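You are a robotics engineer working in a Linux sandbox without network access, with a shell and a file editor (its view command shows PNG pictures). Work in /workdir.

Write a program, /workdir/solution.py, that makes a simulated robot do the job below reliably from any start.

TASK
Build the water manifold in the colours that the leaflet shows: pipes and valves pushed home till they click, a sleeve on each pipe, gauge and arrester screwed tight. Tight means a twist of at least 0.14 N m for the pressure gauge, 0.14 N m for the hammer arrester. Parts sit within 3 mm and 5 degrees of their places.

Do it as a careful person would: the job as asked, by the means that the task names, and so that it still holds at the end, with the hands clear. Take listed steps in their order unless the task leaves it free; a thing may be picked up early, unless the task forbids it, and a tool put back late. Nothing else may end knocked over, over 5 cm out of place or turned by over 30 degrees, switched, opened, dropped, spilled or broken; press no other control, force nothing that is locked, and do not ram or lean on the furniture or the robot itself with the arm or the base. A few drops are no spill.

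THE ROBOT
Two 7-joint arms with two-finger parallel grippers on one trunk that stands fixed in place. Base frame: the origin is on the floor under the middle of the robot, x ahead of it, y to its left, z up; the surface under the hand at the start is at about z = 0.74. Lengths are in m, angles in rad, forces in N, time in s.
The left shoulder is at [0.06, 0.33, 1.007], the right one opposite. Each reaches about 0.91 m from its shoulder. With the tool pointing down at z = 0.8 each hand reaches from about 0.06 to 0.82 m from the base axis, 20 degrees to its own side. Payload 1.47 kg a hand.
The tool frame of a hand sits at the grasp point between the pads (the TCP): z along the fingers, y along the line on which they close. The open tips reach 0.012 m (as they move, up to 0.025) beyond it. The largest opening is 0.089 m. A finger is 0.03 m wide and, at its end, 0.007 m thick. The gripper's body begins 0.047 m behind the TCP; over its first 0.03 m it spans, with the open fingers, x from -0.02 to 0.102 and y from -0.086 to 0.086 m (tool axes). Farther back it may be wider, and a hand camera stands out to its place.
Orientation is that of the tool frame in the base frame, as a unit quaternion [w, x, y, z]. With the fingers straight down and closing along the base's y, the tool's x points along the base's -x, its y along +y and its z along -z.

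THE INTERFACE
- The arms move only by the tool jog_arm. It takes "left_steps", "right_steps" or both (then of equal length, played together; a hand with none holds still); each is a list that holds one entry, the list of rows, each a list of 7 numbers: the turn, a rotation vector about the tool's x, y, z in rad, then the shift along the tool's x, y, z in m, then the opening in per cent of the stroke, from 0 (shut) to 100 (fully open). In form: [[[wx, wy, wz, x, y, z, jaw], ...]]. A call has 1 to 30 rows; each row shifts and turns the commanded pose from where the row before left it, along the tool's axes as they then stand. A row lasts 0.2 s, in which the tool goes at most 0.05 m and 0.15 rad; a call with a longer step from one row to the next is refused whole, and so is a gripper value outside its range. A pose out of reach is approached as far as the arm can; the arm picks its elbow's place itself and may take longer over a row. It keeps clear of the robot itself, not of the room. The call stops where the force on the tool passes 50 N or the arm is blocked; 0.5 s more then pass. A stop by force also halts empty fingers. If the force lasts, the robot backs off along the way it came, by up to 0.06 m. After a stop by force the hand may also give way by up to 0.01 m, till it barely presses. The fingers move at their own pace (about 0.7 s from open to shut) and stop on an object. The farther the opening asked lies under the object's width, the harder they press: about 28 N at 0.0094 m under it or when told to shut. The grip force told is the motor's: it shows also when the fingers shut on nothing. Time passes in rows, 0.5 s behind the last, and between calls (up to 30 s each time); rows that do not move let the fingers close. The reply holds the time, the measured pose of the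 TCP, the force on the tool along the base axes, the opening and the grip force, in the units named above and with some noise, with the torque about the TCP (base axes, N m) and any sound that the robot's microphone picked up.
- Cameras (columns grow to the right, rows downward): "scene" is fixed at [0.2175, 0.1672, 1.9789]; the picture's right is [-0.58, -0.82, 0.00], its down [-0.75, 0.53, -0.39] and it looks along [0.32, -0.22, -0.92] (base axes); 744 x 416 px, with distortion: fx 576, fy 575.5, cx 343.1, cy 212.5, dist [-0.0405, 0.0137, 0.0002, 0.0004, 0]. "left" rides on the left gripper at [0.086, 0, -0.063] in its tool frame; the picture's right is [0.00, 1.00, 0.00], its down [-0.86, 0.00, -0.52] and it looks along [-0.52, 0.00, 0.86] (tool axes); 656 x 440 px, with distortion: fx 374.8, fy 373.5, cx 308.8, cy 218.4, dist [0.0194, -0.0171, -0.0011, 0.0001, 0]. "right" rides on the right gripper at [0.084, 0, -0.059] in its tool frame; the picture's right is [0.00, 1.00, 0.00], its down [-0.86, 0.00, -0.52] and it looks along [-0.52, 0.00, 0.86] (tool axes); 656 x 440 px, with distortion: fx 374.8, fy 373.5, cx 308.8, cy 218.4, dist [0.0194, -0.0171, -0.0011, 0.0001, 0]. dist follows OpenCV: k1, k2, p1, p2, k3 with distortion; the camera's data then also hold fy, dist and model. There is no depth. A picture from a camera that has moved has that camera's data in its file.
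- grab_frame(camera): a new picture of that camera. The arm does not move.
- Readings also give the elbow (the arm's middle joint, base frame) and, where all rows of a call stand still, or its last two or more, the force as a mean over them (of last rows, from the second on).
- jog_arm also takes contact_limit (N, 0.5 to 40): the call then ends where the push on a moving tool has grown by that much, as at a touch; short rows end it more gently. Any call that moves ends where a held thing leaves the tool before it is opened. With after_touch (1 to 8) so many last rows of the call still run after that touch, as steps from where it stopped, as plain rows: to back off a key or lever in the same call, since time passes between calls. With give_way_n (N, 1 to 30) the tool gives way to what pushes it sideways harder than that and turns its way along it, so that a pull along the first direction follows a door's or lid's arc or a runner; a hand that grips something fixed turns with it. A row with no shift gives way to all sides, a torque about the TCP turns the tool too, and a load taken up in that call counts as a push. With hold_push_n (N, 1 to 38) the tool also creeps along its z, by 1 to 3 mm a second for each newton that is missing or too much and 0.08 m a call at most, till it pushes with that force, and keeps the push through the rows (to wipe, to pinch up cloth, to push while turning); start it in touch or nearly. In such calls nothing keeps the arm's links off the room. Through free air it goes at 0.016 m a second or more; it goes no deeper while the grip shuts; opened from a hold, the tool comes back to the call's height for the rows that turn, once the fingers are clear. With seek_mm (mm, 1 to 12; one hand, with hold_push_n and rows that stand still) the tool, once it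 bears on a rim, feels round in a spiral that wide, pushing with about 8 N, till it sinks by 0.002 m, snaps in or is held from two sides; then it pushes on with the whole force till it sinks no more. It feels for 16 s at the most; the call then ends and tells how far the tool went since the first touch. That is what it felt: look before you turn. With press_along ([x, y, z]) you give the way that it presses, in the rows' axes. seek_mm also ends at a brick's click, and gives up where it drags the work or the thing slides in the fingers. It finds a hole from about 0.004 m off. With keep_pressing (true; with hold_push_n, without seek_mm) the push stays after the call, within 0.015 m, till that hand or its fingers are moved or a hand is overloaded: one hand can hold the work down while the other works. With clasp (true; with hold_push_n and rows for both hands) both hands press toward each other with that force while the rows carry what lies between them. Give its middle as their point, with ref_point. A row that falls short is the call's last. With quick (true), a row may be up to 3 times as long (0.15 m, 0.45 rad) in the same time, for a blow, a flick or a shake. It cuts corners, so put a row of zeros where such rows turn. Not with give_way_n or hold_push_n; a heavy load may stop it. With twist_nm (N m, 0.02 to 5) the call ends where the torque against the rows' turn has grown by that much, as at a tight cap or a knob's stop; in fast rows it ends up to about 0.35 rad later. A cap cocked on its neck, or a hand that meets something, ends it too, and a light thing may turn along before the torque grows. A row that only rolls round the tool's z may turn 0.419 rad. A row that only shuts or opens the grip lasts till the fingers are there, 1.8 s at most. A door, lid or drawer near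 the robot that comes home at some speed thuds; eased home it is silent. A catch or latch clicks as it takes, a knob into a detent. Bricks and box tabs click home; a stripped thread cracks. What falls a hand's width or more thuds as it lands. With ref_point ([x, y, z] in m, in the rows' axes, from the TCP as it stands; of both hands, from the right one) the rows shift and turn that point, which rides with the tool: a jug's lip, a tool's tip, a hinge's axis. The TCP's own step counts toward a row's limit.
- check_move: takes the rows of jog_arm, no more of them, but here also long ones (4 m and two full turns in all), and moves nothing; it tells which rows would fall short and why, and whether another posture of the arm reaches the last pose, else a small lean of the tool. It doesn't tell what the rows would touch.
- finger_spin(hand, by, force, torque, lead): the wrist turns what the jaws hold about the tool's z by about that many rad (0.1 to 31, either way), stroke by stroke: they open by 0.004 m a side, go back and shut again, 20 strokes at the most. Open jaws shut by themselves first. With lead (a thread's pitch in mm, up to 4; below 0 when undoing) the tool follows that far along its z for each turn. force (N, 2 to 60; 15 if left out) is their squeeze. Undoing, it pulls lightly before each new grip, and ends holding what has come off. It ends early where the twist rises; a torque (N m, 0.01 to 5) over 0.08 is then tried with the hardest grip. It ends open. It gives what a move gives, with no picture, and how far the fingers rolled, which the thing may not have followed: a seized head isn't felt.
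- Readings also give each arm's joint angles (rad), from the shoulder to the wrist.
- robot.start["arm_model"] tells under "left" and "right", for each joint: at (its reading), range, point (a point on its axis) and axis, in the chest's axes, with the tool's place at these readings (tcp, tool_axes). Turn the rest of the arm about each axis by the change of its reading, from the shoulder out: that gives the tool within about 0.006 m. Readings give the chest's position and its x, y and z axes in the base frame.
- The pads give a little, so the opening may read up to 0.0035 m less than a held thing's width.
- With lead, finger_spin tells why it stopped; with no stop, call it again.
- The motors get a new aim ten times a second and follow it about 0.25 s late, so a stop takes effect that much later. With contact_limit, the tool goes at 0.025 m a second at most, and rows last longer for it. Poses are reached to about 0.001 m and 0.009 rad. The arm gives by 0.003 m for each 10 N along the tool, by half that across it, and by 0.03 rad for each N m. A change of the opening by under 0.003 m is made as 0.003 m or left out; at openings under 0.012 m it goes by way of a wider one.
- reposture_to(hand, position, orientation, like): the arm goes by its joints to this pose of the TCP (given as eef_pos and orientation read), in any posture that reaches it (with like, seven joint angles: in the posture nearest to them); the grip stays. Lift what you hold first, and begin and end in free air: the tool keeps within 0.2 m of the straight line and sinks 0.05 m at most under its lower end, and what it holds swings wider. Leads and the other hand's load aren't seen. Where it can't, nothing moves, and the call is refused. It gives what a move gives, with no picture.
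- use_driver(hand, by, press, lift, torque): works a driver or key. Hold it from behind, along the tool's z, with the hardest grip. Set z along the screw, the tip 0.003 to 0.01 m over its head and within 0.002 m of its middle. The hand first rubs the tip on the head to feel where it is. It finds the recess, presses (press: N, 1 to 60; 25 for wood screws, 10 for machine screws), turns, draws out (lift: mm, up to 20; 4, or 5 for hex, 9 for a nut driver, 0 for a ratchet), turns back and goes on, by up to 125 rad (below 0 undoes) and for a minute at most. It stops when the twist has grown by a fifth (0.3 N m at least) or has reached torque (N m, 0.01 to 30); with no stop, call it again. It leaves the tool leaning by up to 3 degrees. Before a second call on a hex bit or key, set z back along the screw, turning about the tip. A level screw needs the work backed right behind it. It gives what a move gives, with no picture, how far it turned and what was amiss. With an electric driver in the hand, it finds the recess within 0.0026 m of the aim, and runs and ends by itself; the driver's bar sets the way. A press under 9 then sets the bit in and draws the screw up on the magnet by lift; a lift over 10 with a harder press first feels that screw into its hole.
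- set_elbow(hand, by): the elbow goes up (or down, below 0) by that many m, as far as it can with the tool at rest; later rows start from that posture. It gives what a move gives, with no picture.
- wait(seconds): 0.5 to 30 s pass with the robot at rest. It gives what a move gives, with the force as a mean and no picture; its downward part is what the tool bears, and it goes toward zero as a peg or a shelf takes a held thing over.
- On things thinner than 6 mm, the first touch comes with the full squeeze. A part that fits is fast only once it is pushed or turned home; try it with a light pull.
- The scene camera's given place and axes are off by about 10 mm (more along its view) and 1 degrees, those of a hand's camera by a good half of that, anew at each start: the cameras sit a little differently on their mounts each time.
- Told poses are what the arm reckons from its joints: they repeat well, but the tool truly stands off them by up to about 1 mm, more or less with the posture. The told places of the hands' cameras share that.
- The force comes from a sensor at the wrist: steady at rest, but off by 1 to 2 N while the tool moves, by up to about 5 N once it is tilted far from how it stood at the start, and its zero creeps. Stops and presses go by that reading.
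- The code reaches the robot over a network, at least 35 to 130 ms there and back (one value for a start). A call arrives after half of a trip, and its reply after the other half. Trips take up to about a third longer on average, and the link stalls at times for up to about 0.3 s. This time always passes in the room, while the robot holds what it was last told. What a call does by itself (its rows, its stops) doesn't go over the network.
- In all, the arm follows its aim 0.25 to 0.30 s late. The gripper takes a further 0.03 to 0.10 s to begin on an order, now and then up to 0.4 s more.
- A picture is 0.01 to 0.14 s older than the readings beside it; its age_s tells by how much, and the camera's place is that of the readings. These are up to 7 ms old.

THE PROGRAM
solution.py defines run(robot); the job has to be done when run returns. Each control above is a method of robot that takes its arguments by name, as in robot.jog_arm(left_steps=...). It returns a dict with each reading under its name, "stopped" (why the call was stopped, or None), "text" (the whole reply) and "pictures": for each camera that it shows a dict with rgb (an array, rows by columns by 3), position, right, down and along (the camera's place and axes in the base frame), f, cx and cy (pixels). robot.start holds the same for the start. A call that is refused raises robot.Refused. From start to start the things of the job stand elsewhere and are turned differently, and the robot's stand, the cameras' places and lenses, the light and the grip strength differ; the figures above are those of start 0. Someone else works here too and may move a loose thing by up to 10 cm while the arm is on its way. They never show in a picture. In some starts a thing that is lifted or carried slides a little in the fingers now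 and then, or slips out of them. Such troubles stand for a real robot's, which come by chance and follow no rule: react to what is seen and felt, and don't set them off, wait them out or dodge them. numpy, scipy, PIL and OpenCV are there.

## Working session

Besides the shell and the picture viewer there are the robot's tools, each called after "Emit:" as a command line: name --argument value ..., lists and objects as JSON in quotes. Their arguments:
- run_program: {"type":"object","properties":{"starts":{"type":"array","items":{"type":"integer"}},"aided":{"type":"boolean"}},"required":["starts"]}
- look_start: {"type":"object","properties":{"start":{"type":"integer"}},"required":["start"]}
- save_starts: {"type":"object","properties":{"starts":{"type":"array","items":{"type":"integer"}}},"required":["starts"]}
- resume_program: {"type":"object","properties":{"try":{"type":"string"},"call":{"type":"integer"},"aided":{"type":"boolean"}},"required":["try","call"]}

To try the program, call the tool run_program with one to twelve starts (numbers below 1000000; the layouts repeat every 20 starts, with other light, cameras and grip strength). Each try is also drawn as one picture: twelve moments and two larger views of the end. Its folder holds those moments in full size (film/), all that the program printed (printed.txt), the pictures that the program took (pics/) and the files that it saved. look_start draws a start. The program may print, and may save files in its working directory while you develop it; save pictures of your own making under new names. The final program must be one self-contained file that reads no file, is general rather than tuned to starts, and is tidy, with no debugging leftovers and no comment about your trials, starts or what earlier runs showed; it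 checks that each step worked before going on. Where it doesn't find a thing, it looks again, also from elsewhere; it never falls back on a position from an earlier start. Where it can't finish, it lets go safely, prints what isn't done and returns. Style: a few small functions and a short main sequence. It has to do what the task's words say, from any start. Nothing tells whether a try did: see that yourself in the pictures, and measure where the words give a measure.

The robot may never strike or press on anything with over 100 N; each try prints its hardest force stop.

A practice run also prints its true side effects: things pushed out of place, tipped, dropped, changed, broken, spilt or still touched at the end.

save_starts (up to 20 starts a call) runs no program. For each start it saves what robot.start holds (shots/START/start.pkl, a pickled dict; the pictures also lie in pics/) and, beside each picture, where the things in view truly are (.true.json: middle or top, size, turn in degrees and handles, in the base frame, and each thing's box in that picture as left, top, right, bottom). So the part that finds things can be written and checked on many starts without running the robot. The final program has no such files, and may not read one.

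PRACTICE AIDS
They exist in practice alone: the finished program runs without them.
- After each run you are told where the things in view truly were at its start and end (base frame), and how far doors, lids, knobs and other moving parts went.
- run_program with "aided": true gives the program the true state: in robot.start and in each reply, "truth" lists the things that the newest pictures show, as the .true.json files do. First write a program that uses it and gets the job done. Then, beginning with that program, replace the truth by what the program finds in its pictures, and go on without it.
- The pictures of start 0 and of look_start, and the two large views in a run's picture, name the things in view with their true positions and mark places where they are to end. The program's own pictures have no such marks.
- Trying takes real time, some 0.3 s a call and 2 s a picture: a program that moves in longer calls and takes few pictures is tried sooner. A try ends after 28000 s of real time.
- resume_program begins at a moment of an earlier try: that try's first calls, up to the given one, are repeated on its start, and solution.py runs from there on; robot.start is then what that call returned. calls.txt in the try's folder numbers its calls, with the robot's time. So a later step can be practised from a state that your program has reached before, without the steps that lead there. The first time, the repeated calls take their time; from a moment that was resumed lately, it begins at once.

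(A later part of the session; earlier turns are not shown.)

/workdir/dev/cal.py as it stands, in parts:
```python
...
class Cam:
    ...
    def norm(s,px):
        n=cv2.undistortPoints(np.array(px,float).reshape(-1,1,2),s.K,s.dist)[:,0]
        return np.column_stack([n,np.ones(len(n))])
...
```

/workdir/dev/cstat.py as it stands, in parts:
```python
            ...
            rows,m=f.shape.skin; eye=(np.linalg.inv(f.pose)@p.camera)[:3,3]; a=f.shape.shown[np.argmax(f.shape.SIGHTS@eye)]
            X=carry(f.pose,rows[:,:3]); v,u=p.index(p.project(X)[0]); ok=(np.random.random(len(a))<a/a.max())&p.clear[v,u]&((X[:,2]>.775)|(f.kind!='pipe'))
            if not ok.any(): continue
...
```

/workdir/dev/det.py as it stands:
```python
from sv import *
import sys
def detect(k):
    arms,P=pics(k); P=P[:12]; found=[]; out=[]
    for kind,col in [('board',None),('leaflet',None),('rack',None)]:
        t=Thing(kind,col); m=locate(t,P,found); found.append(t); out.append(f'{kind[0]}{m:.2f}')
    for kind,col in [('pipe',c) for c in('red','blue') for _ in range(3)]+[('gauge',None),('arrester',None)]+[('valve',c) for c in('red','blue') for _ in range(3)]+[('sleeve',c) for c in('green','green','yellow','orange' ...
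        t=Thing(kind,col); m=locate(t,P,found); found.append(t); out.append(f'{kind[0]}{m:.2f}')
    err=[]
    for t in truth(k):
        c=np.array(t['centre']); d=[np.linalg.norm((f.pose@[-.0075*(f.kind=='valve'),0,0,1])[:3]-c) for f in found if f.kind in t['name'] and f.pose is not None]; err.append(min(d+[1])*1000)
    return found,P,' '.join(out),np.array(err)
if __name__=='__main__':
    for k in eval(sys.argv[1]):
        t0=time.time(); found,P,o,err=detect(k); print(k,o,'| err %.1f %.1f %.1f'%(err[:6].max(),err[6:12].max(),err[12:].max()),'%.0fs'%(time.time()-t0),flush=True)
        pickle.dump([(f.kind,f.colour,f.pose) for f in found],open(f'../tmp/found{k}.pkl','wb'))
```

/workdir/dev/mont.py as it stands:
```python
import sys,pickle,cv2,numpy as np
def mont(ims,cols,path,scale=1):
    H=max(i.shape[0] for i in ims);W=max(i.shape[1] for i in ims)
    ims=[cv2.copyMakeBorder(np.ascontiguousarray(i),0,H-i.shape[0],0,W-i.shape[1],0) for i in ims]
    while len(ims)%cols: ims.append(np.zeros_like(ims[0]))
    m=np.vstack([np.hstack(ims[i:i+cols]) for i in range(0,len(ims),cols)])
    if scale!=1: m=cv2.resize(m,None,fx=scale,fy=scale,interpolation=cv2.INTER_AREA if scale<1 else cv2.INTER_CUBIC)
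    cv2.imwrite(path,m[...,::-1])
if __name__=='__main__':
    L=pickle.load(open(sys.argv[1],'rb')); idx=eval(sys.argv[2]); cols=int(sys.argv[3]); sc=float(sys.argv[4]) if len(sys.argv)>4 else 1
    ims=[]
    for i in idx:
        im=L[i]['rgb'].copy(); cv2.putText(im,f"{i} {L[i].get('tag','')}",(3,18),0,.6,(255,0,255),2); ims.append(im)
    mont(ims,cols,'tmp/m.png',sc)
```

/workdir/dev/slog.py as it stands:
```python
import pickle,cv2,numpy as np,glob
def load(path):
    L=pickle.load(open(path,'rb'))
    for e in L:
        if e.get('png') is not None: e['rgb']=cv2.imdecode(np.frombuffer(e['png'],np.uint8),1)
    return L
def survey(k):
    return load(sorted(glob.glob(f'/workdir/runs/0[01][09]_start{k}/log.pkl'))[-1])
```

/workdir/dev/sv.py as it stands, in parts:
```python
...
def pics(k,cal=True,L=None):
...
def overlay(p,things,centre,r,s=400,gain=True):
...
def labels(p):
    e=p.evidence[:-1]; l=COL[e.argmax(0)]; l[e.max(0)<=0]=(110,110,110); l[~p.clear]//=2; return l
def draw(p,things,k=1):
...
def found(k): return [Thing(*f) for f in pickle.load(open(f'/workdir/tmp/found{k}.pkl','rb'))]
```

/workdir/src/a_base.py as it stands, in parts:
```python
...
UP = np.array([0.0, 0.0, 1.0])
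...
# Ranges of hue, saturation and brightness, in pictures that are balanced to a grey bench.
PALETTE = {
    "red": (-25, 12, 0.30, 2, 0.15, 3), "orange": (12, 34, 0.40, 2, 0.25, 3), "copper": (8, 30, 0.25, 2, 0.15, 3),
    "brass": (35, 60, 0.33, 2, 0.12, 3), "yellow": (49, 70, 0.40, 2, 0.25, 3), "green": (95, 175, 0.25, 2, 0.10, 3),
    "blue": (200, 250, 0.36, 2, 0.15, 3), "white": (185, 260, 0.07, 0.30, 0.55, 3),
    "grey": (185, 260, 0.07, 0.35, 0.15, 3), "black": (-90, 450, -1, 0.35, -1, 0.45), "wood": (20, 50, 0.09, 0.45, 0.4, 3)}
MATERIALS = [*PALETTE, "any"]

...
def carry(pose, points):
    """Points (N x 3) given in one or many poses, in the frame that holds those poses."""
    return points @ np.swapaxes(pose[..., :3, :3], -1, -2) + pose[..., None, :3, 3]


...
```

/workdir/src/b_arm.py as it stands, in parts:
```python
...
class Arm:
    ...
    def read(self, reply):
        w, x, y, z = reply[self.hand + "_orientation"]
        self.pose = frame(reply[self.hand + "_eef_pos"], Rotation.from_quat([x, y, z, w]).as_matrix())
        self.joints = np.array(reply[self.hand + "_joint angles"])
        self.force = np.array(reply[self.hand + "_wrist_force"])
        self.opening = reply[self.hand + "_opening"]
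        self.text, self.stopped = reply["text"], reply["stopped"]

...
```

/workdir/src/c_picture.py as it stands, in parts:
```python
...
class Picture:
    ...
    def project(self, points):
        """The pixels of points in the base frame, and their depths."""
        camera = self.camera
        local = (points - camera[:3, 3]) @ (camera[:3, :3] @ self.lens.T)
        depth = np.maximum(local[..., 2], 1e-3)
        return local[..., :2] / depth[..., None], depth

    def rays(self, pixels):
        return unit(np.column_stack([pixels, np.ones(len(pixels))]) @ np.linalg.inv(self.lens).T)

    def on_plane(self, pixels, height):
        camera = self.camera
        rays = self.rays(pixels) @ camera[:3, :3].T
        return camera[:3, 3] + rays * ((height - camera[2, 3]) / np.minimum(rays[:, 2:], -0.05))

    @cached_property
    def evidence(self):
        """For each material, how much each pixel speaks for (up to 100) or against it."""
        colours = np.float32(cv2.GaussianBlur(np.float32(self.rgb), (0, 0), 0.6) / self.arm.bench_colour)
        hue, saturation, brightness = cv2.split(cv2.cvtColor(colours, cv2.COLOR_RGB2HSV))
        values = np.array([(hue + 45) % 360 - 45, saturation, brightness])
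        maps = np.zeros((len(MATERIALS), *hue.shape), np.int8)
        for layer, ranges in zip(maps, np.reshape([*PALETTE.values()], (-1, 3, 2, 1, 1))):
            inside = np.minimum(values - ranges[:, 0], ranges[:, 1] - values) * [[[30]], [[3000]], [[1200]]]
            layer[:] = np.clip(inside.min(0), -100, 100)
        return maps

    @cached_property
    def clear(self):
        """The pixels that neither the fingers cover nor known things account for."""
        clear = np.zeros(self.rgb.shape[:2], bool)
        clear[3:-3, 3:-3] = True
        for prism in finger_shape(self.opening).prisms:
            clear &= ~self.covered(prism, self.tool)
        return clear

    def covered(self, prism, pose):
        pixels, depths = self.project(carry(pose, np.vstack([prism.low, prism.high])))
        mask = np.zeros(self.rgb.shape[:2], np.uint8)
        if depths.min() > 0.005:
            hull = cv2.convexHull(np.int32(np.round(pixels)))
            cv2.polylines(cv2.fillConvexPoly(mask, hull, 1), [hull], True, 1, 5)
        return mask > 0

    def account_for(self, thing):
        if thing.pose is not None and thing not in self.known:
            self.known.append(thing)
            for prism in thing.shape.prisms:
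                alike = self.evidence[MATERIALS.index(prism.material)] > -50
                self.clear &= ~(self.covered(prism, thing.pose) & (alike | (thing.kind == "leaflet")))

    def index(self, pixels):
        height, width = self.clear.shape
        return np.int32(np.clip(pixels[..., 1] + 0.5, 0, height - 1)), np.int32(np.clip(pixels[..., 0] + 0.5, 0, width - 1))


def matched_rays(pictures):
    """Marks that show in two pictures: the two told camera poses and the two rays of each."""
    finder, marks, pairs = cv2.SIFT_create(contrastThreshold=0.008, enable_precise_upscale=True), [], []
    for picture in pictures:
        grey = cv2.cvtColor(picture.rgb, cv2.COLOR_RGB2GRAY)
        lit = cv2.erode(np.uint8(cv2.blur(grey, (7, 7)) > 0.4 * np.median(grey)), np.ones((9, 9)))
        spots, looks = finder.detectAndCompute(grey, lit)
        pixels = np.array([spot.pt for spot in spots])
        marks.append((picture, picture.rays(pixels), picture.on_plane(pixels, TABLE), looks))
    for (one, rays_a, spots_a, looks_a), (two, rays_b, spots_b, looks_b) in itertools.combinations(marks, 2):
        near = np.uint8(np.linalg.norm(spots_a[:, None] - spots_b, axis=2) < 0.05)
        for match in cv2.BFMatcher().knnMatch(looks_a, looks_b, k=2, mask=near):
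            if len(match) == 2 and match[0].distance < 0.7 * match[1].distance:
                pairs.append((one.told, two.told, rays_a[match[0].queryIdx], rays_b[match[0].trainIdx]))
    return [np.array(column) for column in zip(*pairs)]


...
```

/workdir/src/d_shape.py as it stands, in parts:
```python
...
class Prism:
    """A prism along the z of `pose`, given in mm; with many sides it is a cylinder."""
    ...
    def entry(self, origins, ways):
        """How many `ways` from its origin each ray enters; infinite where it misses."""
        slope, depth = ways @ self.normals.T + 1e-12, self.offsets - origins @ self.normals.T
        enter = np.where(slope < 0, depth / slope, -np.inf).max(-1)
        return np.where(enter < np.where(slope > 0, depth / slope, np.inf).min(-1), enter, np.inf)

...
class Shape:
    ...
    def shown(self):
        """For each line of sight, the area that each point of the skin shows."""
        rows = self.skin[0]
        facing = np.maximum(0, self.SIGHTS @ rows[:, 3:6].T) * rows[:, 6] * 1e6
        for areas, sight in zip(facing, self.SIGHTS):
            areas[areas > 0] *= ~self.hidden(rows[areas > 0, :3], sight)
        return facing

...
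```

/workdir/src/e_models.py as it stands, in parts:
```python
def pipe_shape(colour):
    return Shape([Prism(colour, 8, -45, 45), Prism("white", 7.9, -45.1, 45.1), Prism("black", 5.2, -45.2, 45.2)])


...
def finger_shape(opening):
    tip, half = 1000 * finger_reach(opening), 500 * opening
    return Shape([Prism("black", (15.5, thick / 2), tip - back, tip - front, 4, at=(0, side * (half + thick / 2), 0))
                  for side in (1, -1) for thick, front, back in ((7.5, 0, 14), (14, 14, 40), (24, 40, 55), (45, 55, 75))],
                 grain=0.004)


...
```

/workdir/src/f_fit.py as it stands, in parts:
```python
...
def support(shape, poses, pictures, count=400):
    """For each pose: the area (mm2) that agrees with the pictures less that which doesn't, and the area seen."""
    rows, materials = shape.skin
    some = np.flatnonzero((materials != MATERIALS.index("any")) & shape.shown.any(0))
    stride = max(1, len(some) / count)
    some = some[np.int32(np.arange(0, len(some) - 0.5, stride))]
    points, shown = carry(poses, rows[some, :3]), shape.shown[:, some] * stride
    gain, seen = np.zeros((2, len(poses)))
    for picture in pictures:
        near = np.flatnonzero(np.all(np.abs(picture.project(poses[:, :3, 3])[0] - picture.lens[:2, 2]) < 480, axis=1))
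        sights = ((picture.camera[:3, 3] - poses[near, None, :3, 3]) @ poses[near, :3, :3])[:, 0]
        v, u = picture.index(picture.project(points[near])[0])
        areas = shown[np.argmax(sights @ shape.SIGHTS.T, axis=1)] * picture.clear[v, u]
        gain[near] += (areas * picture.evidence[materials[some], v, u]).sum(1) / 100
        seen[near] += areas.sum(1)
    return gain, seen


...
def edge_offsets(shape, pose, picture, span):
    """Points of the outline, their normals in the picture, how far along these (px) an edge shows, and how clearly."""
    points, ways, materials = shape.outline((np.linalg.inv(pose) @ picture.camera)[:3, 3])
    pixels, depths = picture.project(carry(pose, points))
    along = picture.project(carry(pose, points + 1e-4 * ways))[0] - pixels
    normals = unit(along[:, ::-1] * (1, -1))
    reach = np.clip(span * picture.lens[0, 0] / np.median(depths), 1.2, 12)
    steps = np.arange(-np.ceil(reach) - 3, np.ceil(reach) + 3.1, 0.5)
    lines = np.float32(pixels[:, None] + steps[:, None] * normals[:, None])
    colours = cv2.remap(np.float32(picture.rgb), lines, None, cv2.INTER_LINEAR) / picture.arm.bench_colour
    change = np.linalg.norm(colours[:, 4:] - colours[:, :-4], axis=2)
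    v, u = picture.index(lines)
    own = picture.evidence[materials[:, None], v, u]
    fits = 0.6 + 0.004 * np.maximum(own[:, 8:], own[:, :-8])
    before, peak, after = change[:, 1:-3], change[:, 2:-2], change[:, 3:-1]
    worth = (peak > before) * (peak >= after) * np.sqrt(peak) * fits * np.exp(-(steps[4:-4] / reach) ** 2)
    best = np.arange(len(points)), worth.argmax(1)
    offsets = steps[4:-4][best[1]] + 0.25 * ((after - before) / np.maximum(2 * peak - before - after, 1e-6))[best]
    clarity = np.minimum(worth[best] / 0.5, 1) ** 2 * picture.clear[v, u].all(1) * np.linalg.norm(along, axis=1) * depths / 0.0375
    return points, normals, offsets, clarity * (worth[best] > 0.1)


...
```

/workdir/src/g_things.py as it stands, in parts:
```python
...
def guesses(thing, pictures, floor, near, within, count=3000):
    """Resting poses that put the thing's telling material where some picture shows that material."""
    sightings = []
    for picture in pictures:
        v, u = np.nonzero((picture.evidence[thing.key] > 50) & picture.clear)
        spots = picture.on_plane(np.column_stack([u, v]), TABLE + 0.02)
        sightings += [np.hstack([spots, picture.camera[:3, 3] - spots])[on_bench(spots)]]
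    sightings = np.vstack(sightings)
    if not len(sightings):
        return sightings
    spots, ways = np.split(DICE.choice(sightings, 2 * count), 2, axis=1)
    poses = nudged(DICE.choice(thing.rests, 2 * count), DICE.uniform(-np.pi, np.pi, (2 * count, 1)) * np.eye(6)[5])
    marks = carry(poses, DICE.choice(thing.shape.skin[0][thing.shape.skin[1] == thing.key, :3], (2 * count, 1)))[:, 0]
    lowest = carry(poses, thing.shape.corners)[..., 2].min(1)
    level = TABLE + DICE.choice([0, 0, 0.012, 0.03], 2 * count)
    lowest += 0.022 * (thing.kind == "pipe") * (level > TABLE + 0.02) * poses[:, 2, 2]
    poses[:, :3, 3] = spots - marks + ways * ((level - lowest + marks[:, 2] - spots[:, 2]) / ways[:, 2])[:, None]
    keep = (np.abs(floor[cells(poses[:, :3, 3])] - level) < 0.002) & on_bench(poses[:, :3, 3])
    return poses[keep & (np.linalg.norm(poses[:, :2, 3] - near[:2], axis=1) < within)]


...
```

```bash
cd /workdir && python3 - <<'E'
s=open('src/e_models.py').read()
s=s.replace('Prism("white", 7.9, -45.1, 45.1), Prism("black", 5.2, -45.2, 45.2)','Prism("any", 7.9, -45.1, 45.1), Prism("any", 5.2, -45.2, 45.2)')
open('src/e_models.py','w').write(s)
s=open('src/a_base.py').read()
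a=s.index('PALETTE ='); b=s.index('MATERIALS =')
s=s[:a]+'''PALETTE = {
    "red": (-25, 15, 0.28, 2, 0.15, 3), "orange": (14, 32, 0.35, 2, 0.2, 3), "copper": (12, 30, 0.22, 2, 0.15, 3),
    "brass": (34, 62, 0.33, 2, 0.12, 3), "yellow": (46, 70, 0.35, 2, 0.2, 3), "green": (95, 175, 0.18, 2, 0.1, 3),
    "blue": (205, 250, 0.32, 2, 0.15, 3), "white": (185, 260, 0.06, 0.3, 0.5, 3),
    "grey": (185, 260, 0.07, 0.35, 0.15, 3), "black": (-90, 450, -1, 0.35, -1, 0.5), "wood": (20, 52, 0.09, 0.45, 0.4, 3)}
'''+s[b:]
open('src/a_base.py','w').write(s)
E
cd dev; (python3 det.py "range(0,3)" & python3 det.py "range(12,15)"; wait) 2>&1 | sort -n | sed 's/0\././g'
cat > x.py <<'E'
from sv import *
ims=[]
for k in(0,1,2,12,13,14):
    arms,P=pics(k); F=found(k)
    ims+=[overlay(P[i],[(f.shape,f.pose) for f in F if f.kind in('pipe','sleeve','rack') and f.pose is not None],F[2].pose[:3,3]+UP*.04,.12,480) for i in(4,5)]
mont(ims,4,'../tmp/m.png',1)
E
python3 x.py
```

```text
0 b.49 l.39 r.51 p.58 p.62 p.51 p.47 p.46 p.39 g.80 a.81 v.48 v.45 v.54 v.53 v.57 v.67 s.73 s.72 s.78 s.88 s.94 s.95 | err 156.8 2.4 1.3 31s
1 b.50 l.50 r.48 p.43 p.60 p.30 p.40 p.51 p.09 g.74 a.80 v.61 v.51 v.53 v.47 v.50 v.34 s.92 s.91 s.56 s.64 s.92 s.93 | err 185.1 34.2 1.1 21s
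2 b.53 l.48 r.60 p.51 p.52 p.25 p.17 p.33 p.31 g.67 a.75 v.35 v.41 v.56 v.48 v.52 v.64 s.75 s.51 s.71 s.74 s.94 s.90 | err 8.3 25.4 1.7 20s
12 b.51 l.70 r.56 p.64 p.40 p.23 p.33 p.32 p.20 g.32 a.73 v.63 v.46 v.58 v.61 v.53 v.54 s.79 s.73 s.51 s.76 s.76 s.46 | err 2.4 38.6 1.1 29s
13 b.48 l.73 r.50 p.63 p.47 p.49 p.39 p.27 p.17 g.77 a.72 v.43 v.62 v.53 v.44 v.48 v.47 s.81 s.73 s.71 s.57 s.40 s.42 | err 4.2 33.8 1.7 20s
14 b.50 l.54 r.52 p.54 p.48 p.42 p.38 p.18 p.21 g.69 a.81 v.43 v.52 v.35 v.48 v.38 v.51 s.87 s.80 s.83 s.74 s.91 s.91 | err 75.5 37.9 1.0 21s
```

View /workdir/tmp/m.png

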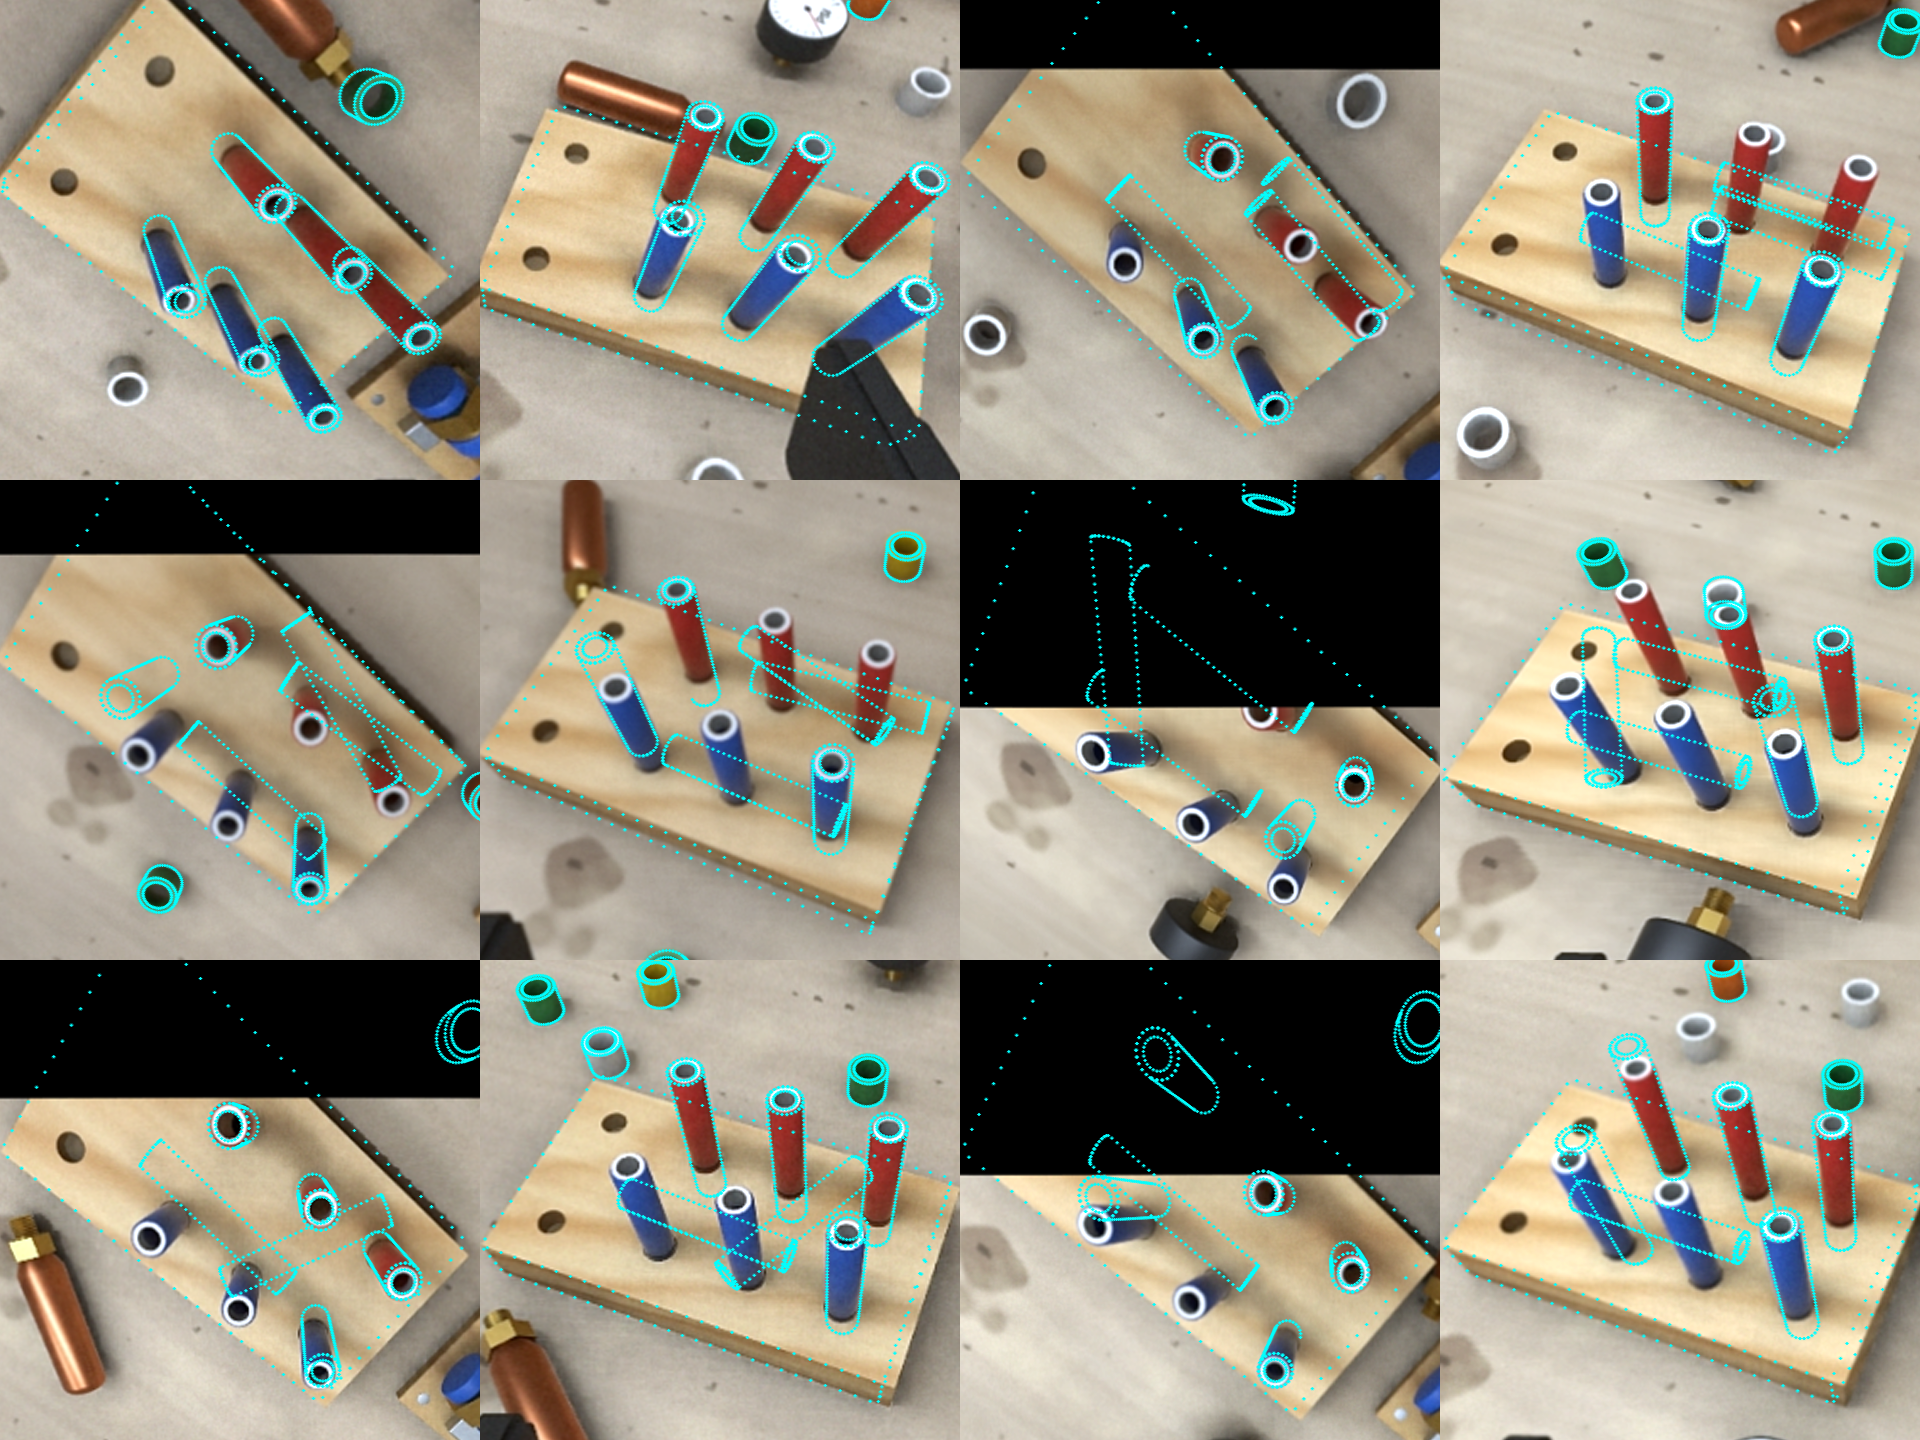

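```bash
cd /workdir && python3 - <<'E'
s=open('src/c_picture.py').read()
a=s.index('    @cached_property\n    def clear'); b=s.index('\n\ndef matched_rays')
s=s[:a]+'''    @cached_property
    def depth(self):
        """How far the view is free of the fingers and of the things that were accounted for."""
        depth = np.zeros(self.rgb.shape[:2], np.float32)
        depth[3:-3, 3:-3] = 9
        for prism in finger_shape(self.opening).prisms:
            self.draw(prism, self.tool, depth)
        return depth

    def draw(self, prism, pose, depth):
        """Enters a prism in the depth map; gives the pixels that it covers, with a margin."""
        pixels, depths = self.project(carry(pose, np.vstack([prism.low, prism.high])))
        mask = np.zeros(depth.shape, np.uint8)
        if depths.min() > 0.005:
            hull = cv2.convexHull(np.int32(np.round(pixels)))
            v, u = np.nonzero(cv2.fillConvexPoly(mask, hull, 1))
            rays, eye = self.rays(np.column_stack([u, v])), np.linalg.inv(pose) @ self.camera
            depth[v, u] = np.minimum(depth[v, u], prism.entry(eye[:3, 3], rays @ eye[:3, :3].T) * rays[:, 2])
            cv2.polylines(mask, [hull], True, 1, 7)
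        return np.nonzero(mask)

    def account_for(self, thing):
        """Lets a known thing hide what is behind it and claim the pixels that look like it."""
        if thing.pose is not None and thing not in self.known:
            self.known.append(thing)
            claimed = np.zeros(self.depth.shape, bool)
            for prism in thing.shape.prisms:
                inside = self.draw(prism, thing.pose, self.depth)
                kin = [MATERIALS.index(name) for name in (prism.material, *["white"] * (prism.material == "blue"))]
                claimed[inside] |= self.evidence[(kin, *np.array(inside)[..., None])].max(1) > -50
            self.evidence[:, claimed] = np.minimum(self.evidence[:, claimed], 0)

    def index(self, pixels):
        height, width = self.rgb.shape[:2]
        return (np.int32(np.clip(pixels[..., 1] + 0.5, 0, height - 1)),
                np.int32(np.clip(pixels[..., 0] + 0.5, 0, width - 1)))
'''+s[b:]
open('src/c_picture.py','w').write(s)
s=open('src/f_fit.py').read()
s=s.replace('''        v, u = picture.index(picture.project(points[near])[0])
        areas = shown[np.argmax(sights @ shape.SIGHTS.T, axis=1)] * picture.clear[v, u]
''','''        pixels, depths = picture.project(points[near])
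        v, u = picture.index(pixels)
        areas = shown[np.argmax(sights @ shape.SIGHTS.T, axis=1)] * (depths < picture.depth[v, u] + 0.003)
''')
s=s.replace('''    clarity = np.minimum(worth[best] / 0.5, 1) ** 2 * picture.clear[v, u].all(1) * np.linalg.norm(along, axis=1) * depths / 0.0375
    return points, normals, offsets, clarity * (worth[best] > 0.1)''','''    free = (depths < picture.depth[v, u][:, np.abs(steps) <= 3].min(1) + 0.004) & (worth[best] > 0.1)
    clarity = np.minimum(worth[best] / 0.5, 1) ** 2 * np.linalg.norm(along, axis=1) * depths / 0.0375
    return points, normals, offsets, clarity * free''')
open('src/f_fit.py','w').write(s)
s=open('src/g_things.py').read()
s=s.replace("np.nonzero((picture.evidence[thing.key] > 50) & picture.clear)","np.nonzero((picture.evidence[thing.key] > 50) & (picture.depth > 0.13))")
open('src/g_things.py','w').write(s)
s=open('dev/sv.py').read()
s=s.replace("l[~p.clear]//=2","l[p.depth<.13]//=2")
open('dev/sv.py','w').write(s)
E
cd dev; sed -i 's/p.clear\[v,u\]/(p.depth[v,u]>.13)/' cstat.py; (python3 det.py "range(0,10)" & python3 det.py "range(10,20)"; wait) 2>&1 | sort -n | sed 's/0\././g'
```

```text
0 b.48 l.42 r.49 p.43 p.36 p.36 p.42 p.28 p.07 g.79 a.79 v.42 v.46 v.54 v.54 v.60 v.67 s.74 s.70 s.76 s.88 s.95 s.95 | err 156.9 1.8 1.6 35s
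1 b.50 l.52 r.50 p.43 p.40 p.38 p.34 p.20 p.16 g.71 a.80 v.60 v.54 v.52 v.47 v.51 v.32 s.92 s.91 s.52 s.67 s.92 s.94 | err 185.1 3.0 .9 25s
2 b.54 l.41 r.60 p.23 p.25 p.30 p.05 p-.05 p-.12 g.65 a.74 v.32 v.47 v.50 v.47 v.64 v.39 s.72 s.48 s.71 s.74 s.90 s.85 | err 8.7 49.0 2.2 24s
3 b.53 l.47 r.54 p.40 p.44 p.41 p.19 p.07 p.03 g.81 a.78 v.53 v.50 v.51 v.53 v.50 v.44 s.62 s.65 s.72 s.80 s.91 s.96 | err 26.1 2.3 2.0 23s
4 b.54 l.25 r.57 p.47 p.43 p.41 p.38 p.12 p.14 g.71 a.79 v.47 v.64 v.48 v.57 v.59 v.65 s.92 s.79 s.75 s.58 s.70 s.37 | err 1.5 1.6 2.0 23s
5 b.53 l.58 r.51 p.40 p.35 p.32 p.22 p.10 p.08 g.75 a.79 v.61 v.43 v.40 v.66 v.56 v.69 s.72 s.59 s.82 s.42 s.73 s.93 | err 258.6 2.1 1.8 23s
6 b.50 l.28 r.55 p.41 p.29 p.40 p.10 p.14 p.09 g.72 a.70 v.62 v.51 v.64 v.59 v.62 v.54 s.68 s.64 s.55 s.75 s.44 s.78 | err 89.0 3.1 1.9 22s
7 b.50 l.28 r.53 p.45 p.37 p.48 p.15 p.22 p.02 g.74 a.82 v.54 v.53 v.67 v.54 v.66 v.51 s.74 s.75 s.81 s.73 s.47 s.63 | err 172.9 5.1 1.3 24s
8 b.50 l.53 r.61 p.37 p.37 p.28 p.19 p.07 p-.04 g.70 a.70 v.45 v.65 v.33 v.49 v.57 v.30 s.86 s.80 s.80 s.68 s.91 s.73 | err 42.5 4.4 2.0 24s
9 b.49 l.32 r.59 p.41 p.44 p.42 p.14 p.32 p.27 g.68 a.68 v.46 v.59 v.39 v.56 v.45 v.58 s.58 s.74 s.49 s.68 s.81 s.67 | err 3.2 3.4 .8 25s
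10 b.55 l.50 r.53 p.45 p.34 p.30 p.23 p.15 p.15 g.79 a.81 v.48 v.55 v.65 v.44 v.57 v.65 s.73 s.72 s.47 s.69 s.96 s.89 | err 138.9 1.2 1.8 35s
11 b.52 l.66 r.56 p.40 p.35 p.36 p.24 p.18 p-.03 g.75 a.74 v.54 v.50 v.52 v.57 v.63 v.47 s.70 s.80 s.49 s.51 s.77 s.79 | err 2.1 2.7 1.3 24s
12 b.54 l.52 r.54 p.34 p.30 p.24 p.17 p.12 p-.02 g.50 a.72 v.62 v.46 v.59 v.61 v.53 v.54 s.79 s.67 s.51 s.78 s.90 s.72 | err 9.9 2.0 1.1 24s
13 b.48 l.42 r.49 p.32 p.28 p.36 p.37 p-.07 p-.07 g.79 a.73 v.44 v.61 v.52 v.44 v.48 v.37 s.80 s.72 s.72 s.57 s.87 s.86 | err 172.6 48.4 1.7 24s
14 b.49 l.48 r.51 p.28 p.26 p.31 p.17 p.08 p.07 g.70 a.80 v.52 v.43 v.36 v.48 v.41 v.55 s.87 s.78 s.78 s.75 s.91 s.88 | err 75.5 2.5 1.2 24s
15 b.52 l.47 r.43 p.27 p.26 p.24 p.04 p.07 p.07 g.72 a.80 v.53 v.65 v.40 v.50 v.49 v.49 s.82 s.66 s.80 s.72 s.93 s.92 | err 84.8 5.4 2.8 23s
16 b.51 l.55 r.57 p.39 p.37 p.42 p.23 p.05 p.02 g.75 a.78 v.56 v.53 v.56 v.51 v.47 v.47 s.65 s.85 s.54 s.67 s.82 s.89 | err 199.6 2.6 1.7 22s
17 b.51 l.49 r.59 p.37 p.44 p.37 p.12 p.11 p.02 g.77 a.78 v.52 v.50 v.47 v.63 v.55 v.48 s.82 s.67 s.68 s.55 s.88 s.80 | err 77.8 3.0 .5 24s
18 b.54 l.50 r.55 p.37 p.32 p.19 p.30 p.19 p.03 g.69 a.85 v.47 v.51 v.51 v.67 v.69 v.63 s.74 s.69 s.89 s.80 s.87 s.96 | err 156.9 2.7 1.5 24s
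19 b.51 l.47 r.57 p.46 p.43 p.30 p.34 p.24 p.11 g.71 a.79 v.44 v.53 v.53 v.43 v.50 v.55 s.91 s.58 s.69 s.86 s.90 s.94 | err 377.9 2.8 2.1 24s
```

```bash
cd /workdir && ls -la . src dev && wc -l src/*.py
```

```text
.:
total 52
drwxr-xr-x  9 agent agent 4096 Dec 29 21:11 .
drwxr-xr-x 22 root  root  4096 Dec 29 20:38 ..
drwxr-xr-x  2 agent agent 4096 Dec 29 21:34 dev
drwxr-xr-x  2 agent agent 4096 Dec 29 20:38 pics
drwxr-xr-x 29 agent agent 4096 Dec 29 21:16 runs
drwxr-xr-x 22 agent agent 4096 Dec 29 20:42 shots
-rw-r--r--  1 agent agent 9605 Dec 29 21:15 solution.py
drwxr-xr-x  2 agent agent 4096 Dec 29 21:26 src
drwxr-xr-x  3 agent agent 4096 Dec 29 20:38 start0
drwxr-xr-x  2 agent agent 4096 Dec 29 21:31 tmp

dev:
total 68
drwxr-xr-x 2 agent agent 4096 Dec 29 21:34 .
drwxr-xr-x 9 agent agent 4096 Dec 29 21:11 ..
-rw-r--r-- 1 agent agent 4112 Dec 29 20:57 arm.py
-rw-r--r-- 1 agent agent 1699 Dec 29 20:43 base.py
-rw-r--r-- 1 agent agent  205 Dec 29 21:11 build.py
-rw-r--r-- 1 agent agent 3131 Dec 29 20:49 cal.py
-rw-r--r-- 1 agent agent 1465 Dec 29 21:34 cstat.py
-rw-r--r-- 1 agent agent 1185 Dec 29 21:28 det.py
-rw-r--r-- 1 agent agent 2368 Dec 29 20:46 kin.py
-rw-r--r-- 1 agent agent 1715 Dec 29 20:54 model0.py
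-rw-r--r-- 1 agent agent  860 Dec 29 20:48 mont.py
-rw-r--r-- 1 agent agent  805 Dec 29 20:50 orth.py
-rw-r--r-- 1 agent agent  309 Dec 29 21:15 slog.py
-rw-r--r-- 1 agent agent 2577 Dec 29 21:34 sv.py
-rw-r--r-- 1 agent agent 1320 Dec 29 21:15 t_survey.py
-rw-r--r-- 1 agent agent  270 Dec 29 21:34 x.py

src:
total 56
drwxr-xr-x 2 agent agent 4096 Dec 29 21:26 .
drwxr-xr-x 9 agent agent 4096 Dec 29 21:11 ..
-rw-r--r-- 1 agent agent 2594 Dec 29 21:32 a_base.py
-rw-r--r-- 1 agent agent 6266 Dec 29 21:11 b_arm.py
-rw-r--r-- 1 agent agent 6359 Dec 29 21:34 c_picture.py
-rw-r--r-- 1 agent agent 5156 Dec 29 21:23 d_shape.py
-rw-r--r-- 1 agent agent 3244 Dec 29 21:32 e_models.py
-rw-r--r-- 1 agent agent 5071 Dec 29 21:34 f_fit.py
-rw-r--r-- 1 agent agent 4638 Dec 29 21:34 g_things.py
   78 src/a_base.py
  120 src/b_arm.py
  115 src/c_picture.py
   99 src/d_shape.py
   68 src/e_models.py
   89 src/f_fit.py
   95 src/g_things.py
  664 total
```

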